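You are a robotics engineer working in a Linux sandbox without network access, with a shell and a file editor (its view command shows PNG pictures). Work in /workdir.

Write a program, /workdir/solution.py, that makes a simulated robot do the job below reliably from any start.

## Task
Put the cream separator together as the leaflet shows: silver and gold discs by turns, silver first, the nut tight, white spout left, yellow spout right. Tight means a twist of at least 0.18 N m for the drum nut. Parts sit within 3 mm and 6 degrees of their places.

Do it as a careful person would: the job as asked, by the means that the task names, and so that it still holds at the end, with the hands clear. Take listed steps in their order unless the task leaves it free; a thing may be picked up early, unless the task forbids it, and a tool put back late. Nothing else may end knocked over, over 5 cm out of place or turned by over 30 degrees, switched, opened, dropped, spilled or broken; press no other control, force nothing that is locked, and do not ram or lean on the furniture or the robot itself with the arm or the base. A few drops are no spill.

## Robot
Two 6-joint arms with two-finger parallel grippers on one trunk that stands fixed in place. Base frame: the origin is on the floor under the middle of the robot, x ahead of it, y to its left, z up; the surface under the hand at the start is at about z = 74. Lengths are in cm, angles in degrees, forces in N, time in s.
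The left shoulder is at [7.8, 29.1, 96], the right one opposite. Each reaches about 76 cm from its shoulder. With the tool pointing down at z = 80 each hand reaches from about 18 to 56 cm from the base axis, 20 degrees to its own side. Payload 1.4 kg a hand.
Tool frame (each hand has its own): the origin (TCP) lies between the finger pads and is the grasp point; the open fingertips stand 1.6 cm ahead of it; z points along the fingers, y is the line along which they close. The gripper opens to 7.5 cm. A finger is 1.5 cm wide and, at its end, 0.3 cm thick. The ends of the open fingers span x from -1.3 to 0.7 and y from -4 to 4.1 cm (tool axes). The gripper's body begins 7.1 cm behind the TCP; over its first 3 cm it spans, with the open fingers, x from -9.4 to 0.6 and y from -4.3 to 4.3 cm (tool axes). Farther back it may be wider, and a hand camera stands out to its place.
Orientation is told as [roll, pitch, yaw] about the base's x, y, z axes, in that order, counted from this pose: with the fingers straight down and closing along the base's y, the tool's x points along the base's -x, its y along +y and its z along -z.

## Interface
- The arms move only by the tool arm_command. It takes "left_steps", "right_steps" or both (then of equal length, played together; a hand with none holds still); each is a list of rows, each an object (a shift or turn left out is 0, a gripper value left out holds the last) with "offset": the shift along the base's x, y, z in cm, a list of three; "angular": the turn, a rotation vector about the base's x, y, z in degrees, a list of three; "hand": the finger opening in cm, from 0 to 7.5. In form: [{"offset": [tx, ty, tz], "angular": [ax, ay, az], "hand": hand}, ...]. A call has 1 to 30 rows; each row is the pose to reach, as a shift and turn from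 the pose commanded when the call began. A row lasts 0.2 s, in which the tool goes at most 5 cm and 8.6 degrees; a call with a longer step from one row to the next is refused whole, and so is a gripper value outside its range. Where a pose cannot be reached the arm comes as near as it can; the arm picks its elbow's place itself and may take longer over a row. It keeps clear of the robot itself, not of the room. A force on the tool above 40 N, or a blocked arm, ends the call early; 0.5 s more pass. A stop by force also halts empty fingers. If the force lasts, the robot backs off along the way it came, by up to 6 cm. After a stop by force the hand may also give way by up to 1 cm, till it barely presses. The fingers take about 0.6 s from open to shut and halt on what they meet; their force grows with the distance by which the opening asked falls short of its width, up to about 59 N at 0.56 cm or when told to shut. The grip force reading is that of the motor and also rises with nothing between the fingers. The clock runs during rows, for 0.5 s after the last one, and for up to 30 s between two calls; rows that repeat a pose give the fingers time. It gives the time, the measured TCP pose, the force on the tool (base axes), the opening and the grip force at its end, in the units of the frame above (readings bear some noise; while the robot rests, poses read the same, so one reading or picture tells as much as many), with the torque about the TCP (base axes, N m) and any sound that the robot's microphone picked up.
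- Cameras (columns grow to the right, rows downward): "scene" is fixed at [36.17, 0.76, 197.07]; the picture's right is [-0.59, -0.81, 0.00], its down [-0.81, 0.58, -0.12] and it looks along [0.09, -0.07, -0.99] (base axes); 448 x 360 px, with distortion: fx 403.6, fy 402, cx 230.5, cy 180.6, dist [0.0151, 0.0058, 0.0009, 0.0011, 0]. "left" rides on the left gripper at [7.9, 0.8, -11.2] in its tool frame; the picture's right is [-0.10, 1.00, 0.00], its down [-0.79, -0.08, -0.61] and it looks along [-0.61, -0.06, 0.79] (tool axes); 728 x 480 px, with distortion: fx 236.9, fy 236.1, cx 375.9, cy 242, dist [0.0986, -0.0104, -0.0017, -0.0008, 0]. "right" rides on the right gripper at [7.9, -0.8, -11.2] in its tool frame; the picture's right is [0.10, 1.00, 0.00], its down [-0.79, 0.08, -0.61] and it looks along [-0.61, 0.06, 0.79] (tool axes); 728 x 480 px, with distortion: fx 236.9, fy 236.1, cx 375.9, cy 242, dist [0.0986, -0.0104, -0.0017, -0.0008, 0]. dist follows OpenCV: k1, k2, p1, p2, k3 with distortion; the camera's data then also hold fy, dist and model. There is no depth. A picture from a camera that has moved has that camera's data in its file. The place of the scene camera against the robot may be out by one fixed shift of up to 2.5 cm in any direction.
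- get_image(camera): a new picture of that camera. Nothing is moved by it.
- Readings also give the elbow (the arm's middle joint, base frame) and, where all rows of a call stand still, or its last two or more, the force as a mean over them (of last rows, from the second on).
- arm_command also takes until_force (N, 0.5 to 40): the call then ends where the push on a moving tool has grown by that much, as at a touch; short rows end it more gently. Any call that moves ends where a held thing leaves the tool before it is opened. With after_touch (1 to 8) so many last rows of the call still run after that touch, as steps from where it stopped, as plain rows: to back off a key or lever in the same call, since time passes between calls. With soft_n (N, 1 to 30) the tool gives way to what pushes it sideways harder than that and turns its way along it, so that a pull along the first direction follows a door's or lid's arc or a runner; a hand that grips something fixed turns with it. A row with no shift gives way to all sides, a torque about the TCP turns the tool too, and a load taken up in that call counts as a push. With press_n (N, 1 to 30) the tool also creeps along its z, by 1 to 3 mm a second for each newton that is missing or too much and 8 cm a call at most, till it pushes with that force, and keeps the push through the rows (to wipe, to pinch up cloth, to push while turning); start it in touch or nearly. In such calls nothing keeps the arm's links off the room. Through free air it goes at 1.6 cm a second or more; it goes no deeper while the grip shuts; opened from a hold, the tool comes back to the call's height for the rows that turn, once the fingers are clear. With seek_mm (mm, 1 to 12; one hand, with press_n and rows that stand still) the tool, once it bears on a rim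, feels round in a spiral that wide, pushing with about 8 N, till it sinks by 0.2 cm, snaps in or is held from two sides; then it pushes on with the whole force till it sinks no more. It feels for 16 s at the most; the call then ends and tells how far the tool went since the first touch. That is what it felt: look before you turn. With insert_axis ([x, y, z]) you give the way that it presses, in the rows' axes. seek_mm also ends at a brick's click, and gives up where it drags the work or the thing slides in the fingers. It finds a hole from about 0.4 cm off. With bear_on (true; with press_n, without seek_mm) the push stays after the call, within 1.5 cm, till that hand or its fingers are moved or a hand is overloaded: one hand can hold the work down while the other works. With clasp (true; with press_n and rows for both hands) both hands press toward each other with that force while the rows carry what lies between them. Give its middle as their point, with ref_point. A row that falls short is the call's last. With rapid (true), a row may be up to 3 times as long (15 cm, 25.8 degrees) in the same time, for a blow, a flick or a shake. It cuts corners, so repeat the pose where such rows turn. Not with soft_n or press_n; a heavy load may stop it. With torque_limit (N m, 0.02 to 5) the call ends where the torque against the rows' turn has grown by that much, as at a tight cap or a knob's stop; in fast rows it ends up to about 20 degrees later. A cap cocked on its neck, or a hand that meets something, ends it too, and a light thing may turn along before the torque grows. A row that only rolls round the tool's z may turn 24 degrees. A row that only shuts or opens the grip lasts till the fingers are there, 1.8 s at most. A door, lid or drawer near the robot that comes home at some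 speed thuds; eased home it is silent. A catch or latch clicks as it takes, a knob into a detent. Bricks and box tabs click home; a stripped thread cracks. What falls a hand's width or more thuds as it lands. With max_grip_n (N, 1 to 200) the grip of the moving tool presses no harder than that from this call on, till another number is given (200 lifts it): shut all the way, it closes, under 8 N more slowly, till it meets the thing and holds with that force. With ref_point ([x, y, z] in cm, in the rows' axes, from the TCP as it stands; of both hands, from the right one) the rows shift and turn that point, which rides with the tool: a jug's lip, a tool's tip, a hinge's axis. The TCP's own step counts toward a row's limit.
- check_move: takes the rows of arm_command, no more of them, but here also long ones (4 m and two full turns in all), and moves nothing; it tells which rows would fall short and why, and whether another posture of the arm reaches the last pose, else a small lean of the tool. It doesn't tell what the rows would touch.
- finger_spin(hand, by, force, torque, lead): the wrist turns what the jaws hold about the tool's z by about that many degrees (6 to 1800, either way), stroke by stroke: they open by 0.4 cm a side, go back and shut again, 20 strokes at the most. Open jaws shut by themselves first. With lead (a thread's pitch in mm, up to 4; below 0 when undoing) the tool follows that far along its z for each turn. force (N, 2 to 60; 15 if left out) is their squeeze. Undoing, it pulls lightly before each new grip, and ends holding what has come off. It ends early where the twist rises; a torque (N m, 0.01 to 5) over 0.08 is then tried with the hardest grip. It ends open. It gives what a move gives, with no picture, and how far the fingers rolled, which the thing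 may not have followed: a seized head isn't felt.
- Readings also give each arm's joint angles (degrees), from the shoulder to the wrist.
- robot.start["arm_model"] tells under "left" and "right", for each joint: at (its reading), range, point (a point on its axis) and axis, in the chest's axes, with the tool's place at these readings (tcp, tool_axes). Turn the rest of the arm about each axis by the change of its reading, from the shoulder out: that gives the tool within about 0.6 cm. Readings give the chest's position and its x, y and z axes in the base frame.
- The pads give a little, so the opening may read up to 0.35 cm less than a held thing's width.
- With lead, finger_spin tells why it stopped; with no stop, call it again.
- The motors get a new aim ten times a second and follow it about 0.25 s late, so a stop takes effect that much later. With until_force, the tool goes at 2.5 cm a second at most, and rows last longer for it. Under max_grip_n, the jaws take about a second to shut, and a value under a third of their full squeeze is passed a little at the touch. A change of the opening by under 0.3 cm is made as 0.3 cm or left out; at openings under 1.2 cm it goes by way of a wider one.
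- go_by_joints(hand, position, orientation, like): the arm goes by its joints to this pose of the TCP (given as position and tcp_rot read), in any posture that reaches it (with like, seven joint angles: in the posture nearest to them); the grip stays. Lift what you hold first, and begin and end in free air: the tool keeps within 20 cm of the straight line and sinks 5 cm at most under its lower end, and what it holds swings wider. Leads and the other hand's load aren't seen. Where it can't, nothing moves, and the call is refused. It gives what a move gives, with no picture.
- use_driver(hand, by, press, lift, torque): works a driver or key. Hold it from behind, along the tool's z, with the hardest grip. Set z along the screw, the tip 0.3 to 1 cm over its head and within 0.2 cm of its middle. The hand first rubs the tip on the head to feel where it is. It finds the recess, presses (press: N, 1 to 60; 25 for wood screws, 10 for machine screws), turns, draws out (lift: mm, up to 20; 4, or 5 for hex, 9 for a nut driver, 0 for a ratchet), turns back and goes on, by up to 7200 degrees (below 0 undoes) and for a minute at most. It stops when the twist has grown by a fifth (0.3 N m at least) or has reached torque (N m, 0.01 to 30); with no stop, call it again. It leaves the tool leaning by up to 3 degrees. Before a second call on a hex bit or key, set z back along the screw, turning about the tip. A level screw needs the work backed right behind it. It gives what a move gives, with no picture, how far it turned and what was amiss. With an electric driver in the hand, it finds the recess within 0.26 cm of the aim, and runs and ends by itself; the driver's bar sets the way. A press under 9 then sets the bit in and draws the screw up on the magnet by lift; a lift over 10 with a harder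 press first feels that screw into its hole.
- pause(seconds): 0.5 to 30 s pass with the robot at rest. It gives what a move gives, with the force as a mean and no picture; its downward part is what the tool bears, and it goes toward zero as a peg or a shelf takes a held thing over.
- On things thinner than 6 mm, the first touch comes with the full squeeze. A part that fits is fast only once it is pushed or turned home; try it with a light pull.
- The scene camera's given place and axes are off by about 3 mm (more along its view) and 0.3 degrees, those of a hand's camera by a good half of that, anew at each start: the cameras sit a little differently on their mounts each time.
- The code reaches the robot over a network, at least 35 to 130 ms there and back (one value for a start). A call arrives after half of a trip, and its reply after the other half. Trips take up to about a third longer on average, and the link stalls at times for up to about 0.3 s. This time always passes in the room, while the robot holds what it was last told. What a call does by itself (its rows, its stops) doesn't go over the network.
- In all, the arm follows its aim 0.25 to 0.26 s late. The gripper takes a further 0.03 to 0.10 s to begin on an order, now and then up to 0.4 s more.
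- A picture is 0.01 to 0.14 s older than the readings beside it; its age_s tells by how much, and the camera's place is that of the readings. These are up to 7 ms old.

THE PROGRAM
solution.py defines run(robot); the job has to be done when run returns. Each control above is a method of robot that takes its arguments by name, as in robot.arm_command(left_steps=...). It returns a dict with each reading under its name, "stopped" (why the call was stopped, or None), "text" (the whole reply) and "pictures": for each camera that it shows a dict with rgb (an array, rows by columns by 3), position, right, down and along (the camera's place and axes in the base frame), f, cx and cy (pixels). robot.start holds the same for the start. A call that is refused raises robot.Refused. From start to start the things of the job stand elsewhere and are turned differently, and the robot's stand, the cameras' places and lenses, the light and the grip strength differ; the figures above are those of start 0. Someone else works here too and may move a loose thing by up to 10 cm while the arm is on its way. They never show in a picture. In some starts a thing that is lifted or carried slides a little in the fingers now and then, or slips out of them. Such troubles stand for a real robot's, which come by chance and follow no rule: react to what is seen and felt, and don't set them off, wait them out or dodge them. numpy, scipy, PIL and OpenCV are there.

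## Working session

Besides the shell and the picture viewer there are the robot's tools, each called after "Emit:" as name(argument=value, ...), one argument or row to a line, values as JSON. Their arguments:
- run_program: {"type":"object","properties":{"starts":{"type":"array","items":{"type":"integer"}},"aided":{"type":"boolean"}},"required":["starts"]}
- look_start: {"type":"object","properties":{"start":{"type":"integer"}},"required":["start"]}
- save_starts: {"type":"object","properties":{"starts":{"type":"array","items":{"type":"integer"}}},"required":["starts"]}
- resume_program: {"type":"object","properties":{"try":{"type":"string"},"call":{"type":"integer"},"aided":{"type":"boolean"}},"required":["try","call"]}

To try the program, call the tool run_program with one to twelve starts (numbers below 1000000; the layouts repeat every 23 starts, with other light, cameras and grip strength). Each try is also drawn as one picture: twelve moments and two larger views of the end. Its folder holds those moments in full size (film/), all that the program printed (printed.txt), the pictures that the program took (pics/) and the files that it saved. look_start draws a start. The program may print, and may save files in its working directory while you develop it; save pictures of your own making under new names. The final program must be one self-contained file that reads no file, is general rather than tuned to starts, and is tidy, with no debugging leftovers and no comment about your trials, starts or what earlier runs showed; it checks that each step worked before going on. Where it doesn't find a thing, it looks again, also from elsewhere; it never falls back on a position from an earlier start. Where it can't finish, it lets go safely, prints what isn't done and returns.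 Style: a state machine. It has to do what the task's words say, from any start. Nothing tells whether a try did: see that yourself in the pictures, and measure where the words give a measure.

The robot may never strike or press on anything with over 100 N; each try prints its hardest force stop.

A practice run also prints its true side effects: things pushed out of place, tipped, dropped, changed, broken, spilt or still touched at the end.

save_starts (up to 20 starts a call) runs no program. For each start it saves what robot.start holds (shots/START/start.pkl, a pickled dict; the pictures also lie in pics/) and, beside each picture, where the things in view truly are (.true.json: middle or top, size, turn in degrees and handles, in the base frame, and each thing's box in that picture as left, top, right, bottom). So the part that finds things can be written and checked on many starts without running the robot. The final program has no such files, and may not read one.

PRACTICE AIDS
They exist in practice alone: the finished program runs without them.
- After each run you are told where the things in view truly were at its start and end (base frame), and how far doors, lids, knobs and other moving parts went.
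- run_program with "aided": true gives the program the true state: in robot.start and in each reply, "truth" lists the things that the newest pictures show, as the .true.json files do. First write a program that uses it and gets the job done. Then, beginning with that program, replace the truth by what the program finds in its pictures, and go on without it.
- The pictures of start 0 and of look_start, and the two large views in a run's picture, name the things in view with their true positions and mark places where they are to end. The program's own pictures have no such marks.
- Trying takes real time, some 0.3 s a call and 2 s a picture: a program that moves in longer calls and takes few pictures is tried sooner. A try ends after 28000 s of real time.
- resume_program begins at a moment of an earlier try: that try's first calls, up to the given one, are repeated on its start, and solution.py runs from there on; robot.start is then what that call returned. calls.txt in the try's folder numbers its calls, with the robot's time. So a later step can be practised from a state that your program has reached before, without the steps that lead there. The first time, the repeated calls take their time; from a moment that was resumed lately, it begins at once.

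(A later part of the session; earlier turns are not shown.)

```bash
cd /workdir; sed -n 1,400p src/60_job.py
```

```text
# ---------------------------------------------------------------- the job

# Where each hand first looks from: the TCP, and the tool's lean, its swing from straight outward and its roll.
SURVEY = {
    "left": [((33, 20, 100), 5, 0, 0), ((29, 40, 99), 0, 0, 0), ((38, 42, 96), 10, 0, 50), ((48, 40, 96), 25, 0, 0),
             ((52, 26, 93), 30, 0, -35), ((42, 26, 93), 5, 0, -60), ((50, 14, 94), 30, 0, 25), ((38, 2, 98), 20, 0, 0),
             ((42, -4, 97), 40, 15, -25)],
    "right": [((32, -24, 100), 5, 0, 0), ((33, -46, 98), 5, 0, 0), ((44, -52, 96), 25, 0, -45), ((54, -48, 96), 35, 0, 0),
              ((58, -32, 92), 35, 0, 35), ((46, -30, 94), 10, 0, 60), ((50, -14, 96), 30, 0, -25), ((38, -8, 100), 15, 0, 0),
              ((42, 0, 97), 40, -15, 25)],
}
PATIENCE = 8        # how many troubles one step may bring before the job is given up


def aside(kind):
    """The step of setting a part down on a free place."""
    return Step(kind, 0, LIFT)


def proud(shape, pose, seat):
    """How far the highest side of a part's base stands over its seat."""
    return pose.p[2] - seat + min(shape.radius, 5.5) * np.hypot(*pose.axis[:2])


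class Job:
    """The state machine. Each state is a method that returns the next one."""

    def __init__(self, robot):
        self.robot = robot
        self.arms = self.left, self.right = Arm(robot, "left"), Arm(robot, "right")
        self.arm = None             # the arm that is out; the other one is parked
        self.loose = []             # the parts on the table
        self.stack = []             # the stand and the parts on it
        self.holders = []           # the pegs that the parts came on
        self.spots = []             # flat places where parts have stood
        self.lost = []              # parts that are no longer where they were
        self.floor = None           # where the stand can be
        self.strokes = 0            # how often the stand was pulled
        self.plan = None            # the arm, the part and the grip of the next pick
        self.step = None            # where the part is to go, over ...
        self.axis = None            # ... this pose of the stand or of a spot,
        self.turn = 0               # ... turned by so much
        self.misses = 0             # how often the part in the hand has missed its seat
        self.twists = []            # the wrist's torque after each stroke in which the nut turned freely
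        self.tight = False
        self.troubles = Counter()   # by the height of the stack
        self.state = self.survey

    def run(self):
        while self.state:
            try:
                self.state = self.state()
            except (Trouble, self.robot.Refused) as trouble:
                print(f"{self.state.__name__}: {trouble}")
                self.troubles[len(self.stack)] += 1
                self.state = self.recover if self.troubles[len(self.stack)] < PATIENCE + 6 else self.report

    # ---- getting about

    @property
    def stand(self):
        return self.stack[0]

    def things(self, *without):
        return [t for t in self.loose + self.stack if t not in without]

    def bodies(self, *without):
        return [t.body for t in self.things(*without)] + self.holders

    def travel(self, arm, goal, hold=2):
        """Takes an arm to some readings; the other one makes room first."""
        if goal is None:
            raise NoWay(f"the {arm.hand} arm can't reach its goal")
        if self.arm not in (arm, None):
            self.park(self.arm)
        self.arm = arm
        if arm.adrift:
            arm.take_up()
        stopped = arm.follow(plan_way(arm, goal, self.bodies()), 2.2 if arm.load else 3.0, hold=hold)
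        if stopped:
            raise Trouble(f"the {arm.hand} arm was stopped on its way: {stopped}")

    def park(self, arm):
        self.arm = arm
        self.travel(arm, arm.joints(Pose((28, 44 * arm.side, 103), tool_axes(32 * arm.side, 10))), 0)
        self.arm = None

    def withdraw(self, arm):
        """Draws the open fingers back from what they held, the clearest way that the arm can go."""
        tool, bodies, options = arm.pose, self.bodies(), []
        inward = -level(arm.outward(tool.p))
        for way in (-tool.axis, UP, unit(UP + inward), unit(UP + 2 * inward)):
            goals = [arm.solve(tool.shifted(far * way), 2.5) for far in (1.5, 3, 5)]
            if all(q is not None for q in goals):
                options.append((min(0.2, *(gap(arm.balls(q), bodies) for q in goals)) - 0.01 * len(options), way))
        if options:
            arm.move(tool.shifted(5 * max(options, key=lambda option: option[0])[1]), 1.2, hold=2)

    # ---- looking

    def view_of(self, arm, thing, **how):
        """A picture of a thing from a good place."""
        points = thing.pose(thing.shape.landmarks)
        self.travel(arm, plan_vantage(arm, points, self.bodies(), 13 + 1.3 * thing.shape.extent, **how), 3)
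        return arm.look()

    def overview(self, arm):
        """Pictures of an arm's side of the table."""
        for place, tilt, swing, roll in SURVEY[arm.hand]:
            goal = arm.solve(Pose(place, tool_axes(arm.outward(place) + swing, tilt, roll)))
            if goal is not None and gap(arm.balls(goal), self.bodies()) > 3:
                with suppress(NoWay):
                    self.travel(arm, goal, 3)
                    yield arm.look()

    def nearest_arm(self, thing):
        return min(self.arms, key=lambda arm: np.linalg.norm(thing.pose.p - arm.points[0]))

    def measure(self, arm, thing, doubt, reach):
        """Measures a thing's place and turn anew from two sides. Returns whether it showed."""
        views = [self.view_of(arm, thing, swing=swing, rise=35) for swing in (-35, 35)]
        fits = [fit for view in views if (fit := refit(view, thing, self.things(), doubt, reach))]
        if not fits:
            return False
        thing.pose = fuse(fits)
        if thing.shape.lines:
            find_turn([(fit.view, Pose(fit.pose.p, thing.pose.R)) for fit in fits], thing, self.things())
            thing.pose = fuse([Fit(fit.view, [(thing.shape, Pose())], Pose(fit.pose.p, thing.pose.R), spread(0.3, 0.2, 0.3, 3),
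                                   fit.hiders, True) for fit in fits])
        return True

    def lose(self, thing, why):
        """Notes that a thing has to be looked for."""
        self.loose = [t for t in self.loose if t is not thing]
        self.stack = [t for t in self.stack if t is not thing]
        self.lost.append(thing)
        return Trouble(f"the {thing.kind} {why}")

    def sight_load(self, view):
        """Measures how the part sits in the hand."""
        arm, thing = view.arm, view.arm.load
        thing.pose = arm.pose * arm.hold
        fit = arm.holds() and refit_held(view, thing, self.stack)
        if not fit:
            raise Trouble(f"the {thing.kind} doesn't show in the hand")
        hold = arm.pose.inverse() * fit.pose
        note('  in hand', hold.p - arm.hold.p, np.degrees(turn_vector(hold.R @ arm.hold.R.T)), 'm %.2f w %.0f o %.2f' % (fit.match, fit.weight, arm.opening), level=1)
        thing.pose, arm.hold = fit.pose, hold

    def sight_stack(self, view, kinds, hiders=(), reach=0.0):
        """Where the stand is by the look of some parts of the stack, or None. The stack's parts are shifted there."""
        back = self.stand.pose.inverse()
        seen = [t for t in self.stack if t.kind in kinds]
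        hiders = [t.body for t in self.stack if t not in seen] + list(hiders)
        guesses = [self.stand.pose]
        for thing in seen if reach else ():
            others = hiders + [t.body for t in seen if t is not thing]
            guesses.append(self.stand.pose.shifted(align(view, *thing.body, reach, 0.5, others)[0].p - thing.pose.p))
        fit = max((Fit(view, [(t.shape, back * t.pose) for t in seen], guess, spread(0.5, 0.2, 0.3), hiders) for guess in guesses),
                  key=lambda f: f.match)
        note('  stack', fit.pose.p - self.stand.pose.p, 'lean %.1f m %.2f w %.0f' % (angle_between(UP, fit.pose.axis), fit.match, fit.weight), np.sqrt(np.diag(fit.doubt))[:3], level=1)
        if fit.match < 0.4:
            return None
        middle = seen[-1].pose(seen[-1].shape.middle)
        for thing in self.stack:
            thing.pose = thing.pose.shifted(((fit.pose * back)(middle) - middle) * [1, 1, 0])
        return fit.pose

    def sight_top(self, view, step):
        """The fit of the stack's newest part in a picture, and its pose from the stand."""
        thing = self.stack[-1]
        axis = self.sight_stack(view, step.bases) or self.stand.pose
        guess, hiders = axis * self.stand.pose.inverse() * thing.pose, [t.body for t in self.stack[:-1]]
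        fit = best_fit(view, thing.shape, turned_about(thing.shape, guess), spread(0.1, 0.4, 2, 4), hiders)
        if fit.match < 0.6:
            askew = best_fit(view, thing.shape, [guess], spread(0.5, 0.8, 8, 4), hiders, WIDE_BLURS)
            fit = askew if askew.match > fit.match + 0.08 else fit
        return fit, axis.inverse() * fit.pose

    # ---- states: finding the parts

    def survey(self):
        """Looks over the table, finds the parts and calibrates the arms on them."""
        views = []
        self.park(self.right)
        for arm in self.arms:
            if arm.opening < 7.3:
                arm.grip(7.5)
            views += self.overview(arm)
            arm.find_fingers([view for view in views if view.arm is arm])
        things = work_out(self.arms, views)
        for thing in things:
            thing.sightings = []
        self.stack = [t for t in things if t.kind == "stand"]
        self.loose = [t for t in things if t.kind != "stand"]
        if not self.stack:
            raise Trouble("the stand wasn't found")
        self.holders = [(HOLDERS[t.kind], Pose([*t.pose.p[:2], REST[t.kind]])) for t in self.loose if t.kind in HOLDERS]
        self.spots = [Pose(t.pose.p) for t in things if t.kind not in HOLDERS and t.shape.radius > 2.8 and t.pose.axis[2] > 0.999]
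        self.floor = Floor(views, self.stand)
        note('found', len(things), [(t.kind, t.pose.p.round(1).tolist(), round(angle_between(UP, t.pose.axis))) for t in things], level=1)
        return self.choose

    def search(self):
        """Looks for a part that is missing: round where it last was, then all over the table."""
        thing = self.lost.pop(0)
        for view in itertools.chain(self.views_round(thing), *map(self.overview, self.arms)):
            sightings = detect(view, thing.kind, self.things(), rests=resting_poses(thing.kind))
            for found in gather(sightings, self.things(), 2.0):
                self.loose.append(found)
                found.sightings = []
                if self.measure(self.nearest_arm(found), found, spread(0.8, 0.8, 4), 1.0):
                    note('refound', found.kind, found.pose.p, found.pose.axis, 'from', thing.pose.p)
                    if found.kind == "stand":
                        self.stack = [self.loose.pop()]
                    return self.choose
                self.loose.pop()
        raise Trouble(f"the {thing.kind} wasn't found")

    def views_round(self, thing):
        """Pictures of the table round the place where a thing last was."""
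        if thing.pose.p.any():
            arm = self.nearest_arm(thing)
            points = np.array([(*(thing.pose.p + 11 * level(a))[:2], TRAY) for a in range(0, 360, 30)])
            for swing in (0, -40, 40):
                with suppress(NoWay):
                    self.travel(arm, plan_vantage(arm, points, self.bodies(), 27, swing, 55), 3)
                    yield arm.look()

    def choose(self):
        """Decides what comes next, and how the part is to be gripped."""
        if self.troubles[len(self.stack)] >= PATIENCE or len(self.stack) > len(STEPS):
            return self.finish
        if self.lost:
            return self.search
        if not self.stack:
            return self.survey
        if self.floor:
            return self.move_stand
        if self.stack[-1].kind == "nut" and not self.tight:
            return self.reach_nut
        step = STEPS[len(self.stack) - 1]
        parts = [t for t in self.loose if t.kind == step.kind]
        if not parts:
            self.lost.append(Thing(step.kind, Pose()))
            return self.search
        if any(self.plan_shift(*shut_in) for shut_in in self.shut_in_by(step)):
            return self.pick
        self.step, self.axis = step, self.stand.pose
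        self.plan = self.plan_pick(parts, step, self.axis, self.bodies)
        if self.plan or any(self.plan_shift(thing, step, []) for thing in parts):
            return self.pick
        raise self.lose(parts[0], "can't be gripped where it was seen")

    def plan_pick(self, parts, step, axis, bodies_without):
        """The arm, the part and the grip with which to do a step, or None."""
        for arm, thing in sorted(itertools.product(self.arms, parts), key=lambda p: np.linalg.norm(p[1].pose.p - p[0].points[0])):
            grip = plan_grip(arm, thing, step, axis, bodies_without(thing))
            if grip:
                return arm, thing, grip
        return None

    def shut_in_by(self, step):
        """The parts near the stand that no hand could take after a step, each with its step and the bodies to come."""
        for later in STEPS[len(self.stack):] if SHAPES[step.kind].radius > 5 else ():
            coming = [(SHAPES[s.kind], self.stand.pose * Pose(UP * s.seat, spin(s.turn or 0)))
                      for s in STEPS[len(self.stack) - 1:STEPS.index(later)] if s.kind != "float"]
            for thing in [t for t in self.loose if t.kind == later.kind and np.linalg.norm(t.pose.p - self.stand.pose.p) < 30]:
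                gone = [t for t in self.loose if t.kind in [s.kind for s in STEPS[:STEPS.index(later)]]]
                if not self.plan_pick([thing], later, self.stand.pose, lambda t: self.bodies(t, *gone) + coming):
                    yield thing, later, coming

    def free_spots(self, thing):
        """The flat places where a part could stand well clear of the others, nearest first."""
        spots = [spot for spot in self.spots if gap(placed(thing.shape.balls, spot.shifted(UP)), self.bodies(thing), 0) > 1.0]
        return sorted(spots, key=lambda spot: np.linalg.norm(spot.p - thing.pose.p))

    def plan_shift(self, thing, step, coming):
        """Plans to move a part to a spot from which it can be taken for its step. Returns whether there is one."""
        for spot in self.free_spots(thing) if thing.kind not in HOLDERS else ():
            if self.plan_pick([Thing(thing.kind, spot)], step, self.stand.pose, lambda _: self.bodies(thing) + coming):
                self.step, self.axis = aside(thing.kind), spot
                self.plan = self.plan_pick([thing], self.step, spot, self.bodies)
                if self.plan:
                    return True
        return False

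    # ---- states: bringing the stand within reach

    def move_stand(self):
        """Pulls the stand by its rim toward the place that both hands reach, with the crank at the back."""
        stand, pinch, stroke = self.stand, PINCHES["stand"], None
        stand.pose = Pose(stand.pose.p, spin(stand.pose.yaw))
        self.strokes += 1
        there = np.linalg.norm(stand.pose.p[:2] - self.floor.goal) < 1.2 + 0.2 * self.strokes
        if not (there and abs(stand.pose.yaw) < 2 + 0.1 * self.strokes) and self.strokes < 16:
            self.floor.chart(self.bodies(stand))
            stroke = plan_stroke(self.arms, self.floor, stand, self.bodies(stand))
        if not stroke:
            note('stand at', stand.pose.p, stand.pose.yaw, 'goal', self.floor.goal, 'strokes', self.strokes - 1)
            self.floor = None
            return self.choose
        arm, grip, poses = stroke
        note('stroke', arm.hand, stand.pose.p, stand.pose.yaw, '->', poses[-1].p, poses[-1].yaw, 'tilt', angle_between(-UP, grip.axis), level=1)
        self.reach_for(arm, stand, grip)
        arm.grip(0, pinch.force)
        self.drag(arm, poses)
        arm.grip(pinch.opening)
        self.withdraw(arm)
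        if not self.measure(arm, stand, spread(1.5, 0.2, 0.5), 3.0):
            raise self.lose(stand, "isn't where it was pulled to")
        note('stand', stand.pose.p, stand.pose.yaw, level=1)
        return self.move_stand

    def drag(self, arm, poses):
        """Draws the pinched stand through some poses. The pull grows with the lag; it lifts a little and holds the stand upright."""
        hold, pull, lift = poses[0].inverse() * arm.pose, np.zeros(3), 6.0
        swing = wrap(poses[-1].yaw - poses[0].yaw)
        stride = int(np.clip(1.2 / np.linalg.norm((poses[1] * hold).p - (poses[0] * hold).p), 1, 4))
        tools = [pose * hold for pose in poses[::stride]]
        tools[-1] = poses[-1] * Pose(R=spin(np.sign(swing) * max(3.5 - abs(swing) / 12, 0))) * hold
        for i in range(1, len(tools) + 3):
            last = min(i, len(tools) - 1)
            force = pull + 8 * unit(tools[last].p - tools[last - 1].p)
            if arm.follow(arm.line(tools[last])[-1:], 1.0, np.r_[force + lift * UP, cross(-3 * UP, force)]):
                break
            miss = (tools[last].p - arm.pose.p) * [1, 1, 0]
            note('  miss', tools[last].p - arm.pose.p, np.degrees(turn_vector(tools[last].R @ arm.pose.R.T)), 'F', arm.force, force, lift, arm.opening, level=1)
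            moved = arm.pose * hold.inverse()
            upright = Pose(poses[0].p, spin(moved.yaw))
            self.stand.pose = upright.shifted((arm.pose.p - (upright * hold).p + 6 * (UP - moved.axis)) * [1, 1, 0])
            if i >= len(tools) - 1 and np.linalg.norm(miss) < 0.5:
                break
            pull += 3 * miss
            pull *= min(1, 13 / (np.linalg.norm(pull) + 1e-6))
            lift = np.clip(lift + 0.5 * (arm.force[2] + 5), 0, 20)
        arm.glide(self.stand.pose * hold, 0.6)
        note('by hand', self.stand.pose.p, self.stand.pose.yaw, level=1)

    # ---- states: moving a part

    def reach_for(self, arm, thing, grip):
        """Brings the open fingers round a thing, looking at it on the way."""
        self.travel(arm, arm.solve(backed(thing.pose * grip, BACK_OFF), 2.5))
        arm.grip(PINCHES[thing.kind].opening)
        for back, reach in ((2.8, 1.2), (0, 0)):
            fit = refit(arm.look(), thing, self.things(), spread(0.6, 0.15, 1.5, 2), reach, True)
            if not fit:
                raise self.lose(thing, "isn't where it was")
            note('  seen', thing.kind, fit.pose.p - thing.pose.p, 'm %.2f' % fit.match, 'lean %.1f' % angle_between(fit.pose.axis, UP), level=1)
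            thing.pose = fit.pose
            if back:
                arm.settle(backed(thing.pose * grip, back), 0.15)
        stopped = arm.glide(thing.pose * grip, 0.8, until_force=14)
        miss = arm.pose.p - (thing.pose * grip).p
        note('  at grip', miss, stopped, level=1)
        if stopped or np.linalg.norm(miss) > 0.5:
            raise Trouble(f"the fingers didn't get round the {thing.kind}")

    def pick(self):
        """Takes the part and lifts it."""
        arm, thing, grip = self.plan
        note('pick', thing.kind, arm.hand, thing.pose.p, 'tilt', angle_between(-UP, grip.axis), '' if self.step.bases else 'ASIDE', level=1)
        pinch = PINCHES[thing.kind]
        self.reach_for(arm, thing, grip)
        hold = arm.pose.inverse() * thing.pose
        arm.grip(0, pinch.force)
        note('  width', arm.opening, level=1)
        if not max(pinch.width - 0.45, 0.1) < arm.opening < pinch.width + (0.9 if pinch.offset else 0.25):
            raise Trouble(f"the fingers shut to {arm.opening:.1f} cm on the {thing.kind}")
        self.loose.remove(thing)
        arm.load, arm.hold, self.misses = thing, hold.shifted([0, grip.inverse().p[1] - hold.p[1], 0]), 0
        self.lift(arm)
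        self.sight_load(arm.look())
        return self.carry

    def lift(self, arm):
        """Raises the part straight up, clear of the pegs or of the stack."""
        place = self.stand.pose.inverse()((arm.pose * arm.hold).p)
        clear = STEPS[len(self.stack) - 1].entry + HOVER if np.hypot(*place[:2]) < 4 else LIFT + max(REST[arm.load.kind], TRAY) - TABLE
        if place[2] < clear:
            arm.move(arm.pose.shifted((clear - place[2]) * UP), 0.7)
            arm.move(arm.pose.shifted(0.3 * UP), hold=2)

    def tool_for(self, height):
        """The tool's pose that holds the part on the axis at some height; after a miss, a little to one side."""
        side = 0.15 * (self.misses > 1 or self.misses and self.step.twist) * level(140 * self.misses)
        return self.axis * Pose(side + UP * height, spin(self.turn)) * self.arm.hold.inverse()

    def carry(self):
        """Brings the part over its place."""
        arm, step = self.arm, self.step
        if step.bases:
            self.axis = self.stand.pose
        setting = plan_setting(arm, step, arm.hold, self.axis, self.bodies())
        if not setting:
            raise Trouble(f"the {step.kind} can't be set down as it is held")
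        self.turn = setting[1]
```

```bash
cd /workdir; sed -n 401,700p src/60_job.py; cat dev/rec.py
```

```text
        self.travel(arm, arm.solve(self.tool_for(step.entry + HOVER), 2.5))
        return self.line_up if step.bases else self.lower

    def sight(self, reach=0.0):
        """The pose of the part in the hand from the stack's axis, by one picture."""
        view = self.arm.look()
        self.sight_load(view)
        hiders = [self.arm.load.body]
        axis = self.sight_stack(view, self.step.bases, hiders, reach) or self.sight_stack(view, self.step.bases, hiders, 3.0)
        if not axis:
            raise Trouble("the stack isn't where it was")
        self.axis = axis
        return axis.inverse() * self.arm.load.pose

    def aim(self, height, reach=0.0):
        """Corrects the hand until the part is seen on the stack's axis."""
        for attempt in range(4):
            seen = self.sight(0.0 if attempt else reach)
            note('  lined', seen.p - UP * height, 'lean', angle_between(UP, seen.axis), level=1)
            self.arm.settle(self.tool_for(height), point=self.arm.hold.p)
            if np.hypot(*seen.p[:2]) < 0.3 and angle_between(UP, seen.axis) < 2.5:
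                return

    def line_up(self):
        """Lines the part up over the stack."""
        if self.misses > 4:
            raise Trouble(f"the {self.step.kind} doesn't go onto its seat")
        self.aim(self.step.entry + HOVER, 0.7)
        return self.start_thread if self.step.twist else self.lower

    def descend(self, height, end, stride):
        """Lowers the part between two heights till it bears on something. Returns the height that it got to."""
        arm, reached = self.arm, height
        for height in np.linspace(height, end, int(np.ceil((height - end) / stride)) + 1)[1:]:
            arm.move(self.tool_for(height), 0.5)
            reached = (self.axis.inverse() * arm.pose)(arm.hold.p)[2]
            note('  low %.2f' % height, (self.axis.inverse() * arm.pose)(arm.hold.p), arm.force, level=1)
            if arm.force[2] > 6 - WEIGHTS.get(self.step.kind, 0) / 2 or reached - height > 0.8:
                break
        return reached

    def lower(self):
        """Lowers the part onto its seat, and makes sure that it hasn't caught on the way."""
        step = self.step
        height, near = step.entry + HOVER, step.seat + (step.drop or 1.5)
        if step.drop or step.bases and height > near + 2:
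            height = self.descend(height, near, 1.2)
            if height > near + 0.6:
                return self.missed
            if step.drop:
                return self.let_go
            self.aim(near)
        reached = self.descend(height, step.seat + (SLACK if step.play else -0.7), 0.45)
        note('  felt %.2f' % (reached - step.seat), level=1)
        return self.centre if step.bases else self.let_go

    def centre(self):
        """Looks whether the part is down; one with play is first brought to the middle of its seat."""
        arm, step = self.arm, self.step
        for tries_left in reversed(range(4 if step.play else 1)):
            seen = self.sight()
            high, lean = proud(arm.load.shape, seen, step.seat), angle_between(UP, seen.axis)
            note('lowered', step.kind, seen.p - UP * step.seat, 'proud %.2f lean %.1f' % (high, lean), arm.force, level=1)
            if not tries_left or high > 1 or high < 0.35 and np.hypot(*seen.p[:2]) < 0.12 and lean < 1.5:
                break
            arm.move(self.tool_for(step.seat + SLACK), 0.5, hold=1)
        return self.let_go if high < 0.45 and lean < 3 + 3 * (not step.play) else self.missed

    def missed(self):
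        """Raises a part that has caught on a rim, to try again."""
        note('MISSED', self.step.kind, self.misses)
        self.misses += 1
        self.lift(self.arm)
        return self.line_up

    def start_thread(self):
        """Feels the nut onto the spindle and gives it its first twist."""
        arm, step = self.arm, self.step
        arm.move(self.tool_for(step.entry + 0.2), 0.5)
        sunk = arm.seek()
        felt = (self.axis.inverse() * arm.pose)(arm.hold.p)
        note('  seek', sunk, felt, level=1)
        if not (0.3 < sunk < 0.9 and felt[2] < step.seat + 0.35 or felt[2] < step.seat + 0.05):
            return self.missed
        self.misses, self.turn = 0, self.turn - step.twist
        self.axis = self.axis * Pose(felt * [1, 1, 0])
        arm.move(self.tool_for(felt[2] - 0.1), 1.0)
        return self.let_go

    def let_go(self):
        """Opens the fingers and draws the hand back."""
        arm, thing, step = self.arm, self.arm.load, self.step
        arm.follow([arm.q])
        thing.pose = (self.stand.pose if step.bases else self.axis) * Pose(UP * step.seat, spin(self.turn))
        arm.load = None
        (self.stack if step.bases else self.loose).append(thing)
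        arm.grip(min(PINCHES[thing.kind].width + 1.2, 7.5))
        self.withdraw(arm)
        return self.check if step.bases else self.choose

    def check(self):
        """Looks whether the part sits where it belongs, from up to three places; if it doesn't, it is taken again."""
        arm, thing, step = self.arm, self.stack[-1], self.step
        good, bad = [], []
        for swing in (None, -30, 30):
            with suppress(NoWay):
                fit, seen = self.sight_top(arm.look() if swing is None else self.view_of(arm, thing, swing=swing), step)
                off = 0 if step.turn is None else wrap(seen.yaw - step.turn, thing.shape.period)
                note('placed', thing.kind, seen.p - UP * step.seat, 'lean %.1f off %.1f m %.2f w %.0f' % (angle_between(UP, seen.axis), off, fit.match, fit.weight), level=1)
                sits = proud(thing.shape, seen, step.seat) < 0.4 and np.hypot(*seen.p[:2]) < 0.45 and angle_between(UP, seen.axis) < 5
                if fit.match > 0.45:
                    (good if sits and abs(off) < (3.5 if step.turn else 12) else bad).append(seen)
            if len(good) >= step.looks:
                break
        if len(good) >= step.looks or good and not bad:
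            shift = np.mean([seen.p for seen in good], 0) * [0.8, 0.8, 0] * step.play
            thing.pose = self.stand.pose * Pose(shift + UP * step.seat, spin(good[-1].yaw))
            return self.choose
        if not bad:
            raise self.lose(thing, "doesn't show on the stack")
        thing.pose = self.stand.pose * bad[-1]
        self.loose.append(self.stack.pop())
        raise Trouble(f"the {thing.kind} doesn't sit right")

    # ---- states: screwing the nut down

    def nut_tool(self, azimuth, over=0.0):
        """The tool's pose for a grip on the nut."""
        arm, tilt, _ = self.plan
        return self.axis * Pose(UP * (self.nut_height + over)) * grip_pose(PINCHES["nut"], azimuth, tilt, 1)

    @property
    def nut_height(self):
        return self.stack[-1].pose.p[2] - self.stand.pose.p[2]

    def sight_nut(self, reach=0.0):
        """Measures where the spindle is, and how far down the nut is on it."""
        view, nut = self.arm.look(), self.stack[-1]
        self.axis = self.sight_stack(view, ("hood",), reach=reach)
        if not self.axis:
            raise Trouble("the drum isn't where it was")
        guess = self.axis * self.stand.pose.inverse() * nut.pose
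        fit = Fit(view, [(nut.shape, Pose())], guess, spread(0.04, 0.3, 0.5), [t.body for t in self.stack[:-1]])
        if fit.match > 0.45:
            nut.pose = self.stand.pose * Pose(UP * max(self.axis.inverse()(fit.pose.p)[2], NUT_SEAT))
        note('  nut', self.axis.inverse()(fit.pose.p), fit.match, level=1)

    def reach_nut(self):
        """Brings the open fingers of the hand that can turn it best round the nut."""
        self.axis = self.stand.pose
        self.plan = plan_turning(self.arms, self.axis, self.bodies(self.stack[-1]))
        if not self.plan:
            raise Trouble("no hand can turn the nut")
        arm, tilt, azimuths = self.plan
        note('turning', arm.hand, tilt, azimuths[0], azimuths[-1], level=1)
        self.travel(arm, arm.solve(self.nut_tool(azimuths[0], 2.5), 2.5))
        arm.grip(PINCHES["nut"].opening)
        self.sight_nut(0.8)
        arm.settle(self.nut_tool(azimuths[0], 1.6))
        return self.run_down

    def sweep(self, azimuths):
        """Turns the hand about the spindle."""
        tools = [self.nut_tool(azimuth) for azimuth in azimuths]
        stopped = self.arm.follow([q for a, b in zip([self.arm.pose] + tools, tools) for q in self.arm.line(b, a)[-1:]], 4.0, hold=1)
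        if stopped:
            raise Trouble(f"the hand was stopped at the nut: {stopped}")

    def grip_nut(self, force):
        arm, _, azimuths = self.plan
        self.sight_nut()
        arm.settle(self.nut_tool(azimuths[0]))
        arm.grip(0, force)
        if abs(arm.opening - PINCHES["nut"].width + 0.05) > 0.3:
            raise Trouble(f"the fingers shut to {arm.opening:.1f} cm on the nut")

    def loose_nut(self):
        """Lets the nut go, and takes the hand back for the next stroke."""
        arm, _, azimuths = self.plan
        arm.follow([arm.q])
        arm.grip(PINCHES["nut"].opening)
        self.sweep([a for a in azimuths[::-1] if wrap(a - (self.axis.inverse() * arm.pose).yaw + 180) > 0] or azimuths[:1])

    def run_down(self):
        """One stroke with a light grip, which slides on the nut once it bears on the hood."""
        arm, _, azimuths = self.plan
        if len(self.twists) * (azimuths[0] - azimuths[-1]) > 12 * 360:
            raise self.lose(self.stack[-1], "doesn't run down its thread")
        self.grip_nut(22)
        self.sweep(azimuths[1:])
        twist = arm.torque[2]
        note('  stroke', len(self.twists), 'T %.2f h %.2f' % (twist, self.nut_height), arm.force, arm.opening, level=1)
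        bears = len(self.twists) > 1 and twist > np.median(self.twists) + 0.12
        self.twists.append(twist)
        self.loose_nut()
        return self.tighten if bears or self.nut_height < NUT_SEAT + 0.03 else self.run_down

    def tighten(self):
        """One stroke in small steps with the hardest grip, till the twist is well over what is asked."""
        arm, _, azimuths = self.plan
        self.grip_nut(200)
        azimuth, twist = azimuths[0], 0.0
        while azimuth > azimuths[-1] and twist < NUT_TORQUE:
            azimuth -= 2 if twist > 0.1 else 5
            self.sweep([azimuth])
            twist = arm.torque[2] - np.median(self.twists)
            note('  tighten', azimuth, twist, arm.force, arm.opening, level=1)
        self.loose_nut()
        if twist < NUT_TORQUE:
            return self.run_down
        self.sight_nut()
        if self.nut_height > NUT_SEAT + 0.3:
            raise Trouble("the nut is stiff before it is down")
        note('tight', len(self.twists), 'strokes, free %.2f, twist %.2f, h %.2f' % (np.median(self.twists), twist, self.nut_height))
        self.tight = True
        self.withdraw(arm)
        return self.choose

    # ---- states: troubles and the end

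    def recover(self):
        """After a trouble: puts down what the hand still holds, or else opens it and gets it clear."""
        arm = self.arm
        if arm and arm.holds():
            return self.put_aside if self.troubles[len(self.stack)] < PATIENCE + 3 else self.set_down
        if arm and arm.load:
            arm.load.pose = arm.pose * arm.hold
            self.lost.append(arm.load)
            arm.load = None
        if arm:
            arm.follow([arm.q])
            arm.grip(min(arm.opening + 1.5, 7.5))
            if gap(arm.balls(arm.q), self.bodies()) < 2.5:
                self.withdraw(arm)
        return self.choose

    def put_aside(self):
        """Takes the part in the hand to a free place, to be gripped anew."""
        arm, thing = self.arm, self.arm.load
        self.lift(arm)
        self.step, self.misses = aside(thing.kind), 0
        for self.axis in self.free_spots(thing):
            if plan_setting(arm, self.step, arm.hold, self.axis, self.bodies()):
                return self.carry
        return self.set_down

    def set_down(self):
        """Lowers the part just as it is held till it touches, and lets it go."""
        arm, thing = self.arm, self.arm.load
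        height = placed(thing.shape.balls, arm.pose * arm.hold)[:, 2].min() - TABLE
        arm.glide(arm.pose.shifted(-(height + 0.5) * UP), 0.7, until_force=7)
        thing.pose, arm.load = arm.pose * arm.hold, None
        self.lost.append(thing)
        return self.recover

    def finish(self):
        """Takes the hands clear."""
        if self.arm:
            self.park(self.arm)
        return self.report

    def report(self):
        """Says what isn't done."""
        left = [step.kind for step in STEPS[max(len(self.stack) - 1, 0):]] + ["tightening the nut"] * (not self.tight)
        print("Not done: " + ", ".join(left) if left else "The cream separator is put together.")
        return None


def run(robot):
    Job(robot).run()


import pickle, time, os, sys, glob, traceback, types
np.set_printoptions(suppress=True, linewidth=200, precision=2)
LOG=open('log.txt','w')
def note(*a,level=0):
    s=' '.join('%.2f'%x if isinstance(x,float) else str(x) for x in a)
    LOG.write('%d %s\n'%(len(REC.log)+REC.base,s));LOG.flush()
    if level==0: print(s)
class Rec:
    """dev only: records calls and pictures"""
    def __init__(s, robot):
        s.r=robot; s.start=robot.start; s.Refused=robot.Refused; s.log=[]; s.pics=[]; s.last=robot.start; s.base=0
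    def __getattr__(s, name):
        def f(**k):
            r=getattr(s.r,name)(**k)
            if 'left_position' in r: s.last=r
            s.log.append((name,k,{a:b for a,b in r.items() if a!='pictures'}))
            if name=='get_image': s.pics.append(dict(cam=k['camera'],pic=r['pictures'][k['camera']],truth=r.get('truth'),call=len(s.log)+s.base,read={a:b for a,b in s.last.items() if a not in('pictures','truth')}))
            return r
        return f
    def save(s, **more):
        pickle.dump(dict(log=s.log,pics=s.pics,start=s.start,**more),open('data.pkl','wb'))
class Pk(pickle.Pickler):
    def persistent_id(s,o):
        if o is REC: return 'robot'
        if isinstance(o,type) and o.__name__ in CLASSES: return 'c:'+o.__name__
        if isinstance(o,Shape):
            for k,v in SHAPES.items():
                if v is o: return 's:'+k
            for k,v in HOLDERS.items():
                if v is o: return 'h:'+k
class Upk(pickle.Unpickler):
    def persistent_load(s,i):
        return REC if i=='robot' else globals()[i[2:]] if i[0]=='c' else (SHAPES if i[0]=='s' else HOLDERS)[i[2:]]
CLASSES=('Job','Arm','Thing','Pose','View','Floor','Fit','Trace','Sighting','Step','Pinch')
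_look=Arm.look
def look(self):
    v=_look(self);p=REC.pics[-1];p.update(pose=(v.pose.p,v.pose.R),tool=(self.pose.p,self.pose.R),opening=self.opening,state=JOB.state.__name__,n=len(JOB.stack),
        things=[(t.kind,t.pose.p,t.pose.R) for t in JOB.things()],held=self.load and (self.load.kind,self.hold.p,self.hold.R));v.index=len(REC.pics)-1
    return v
Arm.look=look
_fit=Fit.__init__
def fitinit(self,view,group,*a,**k):
    _fit(self,view,group,*a,**k)
    if hasattr(view,'index') and JOB.state.__name__!='survey': REC.pics[view.index].setdefault('fits',[]).append((round(self.match,2),np.vstack([t.pixels for t in self.traces]).astype(np.float32)))
Fit.__init__=fitinit
_send=Arm.send
LAG=[]
def send(self,path,*a,**k):
    r=_send(self,path,*a,**k)
    if self.load and not r and JOB.state.__name__ in('carry','line_up'):
        tool,pts,ax=self.chain(self.q);LAG.append((self.load.kind,np.cross(ax,(tool*self.hold)(self.load.shape.middle)-pts)[:,2]/100/STIFFNESS,self.sent-self.q))
    return r
Arm.send=send
RESUME=None;STOP=None;HOOK=None
def run(robot):
    global REC,JOB
    REC=Rec(robot)
    if RESUME:
        f=glob.glob('/workdir/runs/%s*/ck_%d.pkl'%RESUME)[0];JOB=Upk(open(f,'rb')).load();REC.base=RESUME[1]
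    else: JOB=Job(REC)
    job=JOB
    if HOOK: HOOK(job)
    _set=Job.__setattr__
    def setter(self,k,v):
        _set(self,k,v)
        if k=='state' and v:
            n=len(REC.log)+REC.base;Pk(open('ck_%d.pkl'%n,'wb')).dump(self);note('STATE',v.__name__,len(self.stack),'pic',len(REC.pics),level=1)
            if STOP and STOP(self): _set(self,k,None)
    Job.__setattr__=setter
    try: job.run()
    except Exception: print(traceback.format_exc()[-900:])
    REC.save(lag=LAG);print('calls',len(REC.log),'pics',len(REC.pics),'cpu %.0f'%time.process_time())
```

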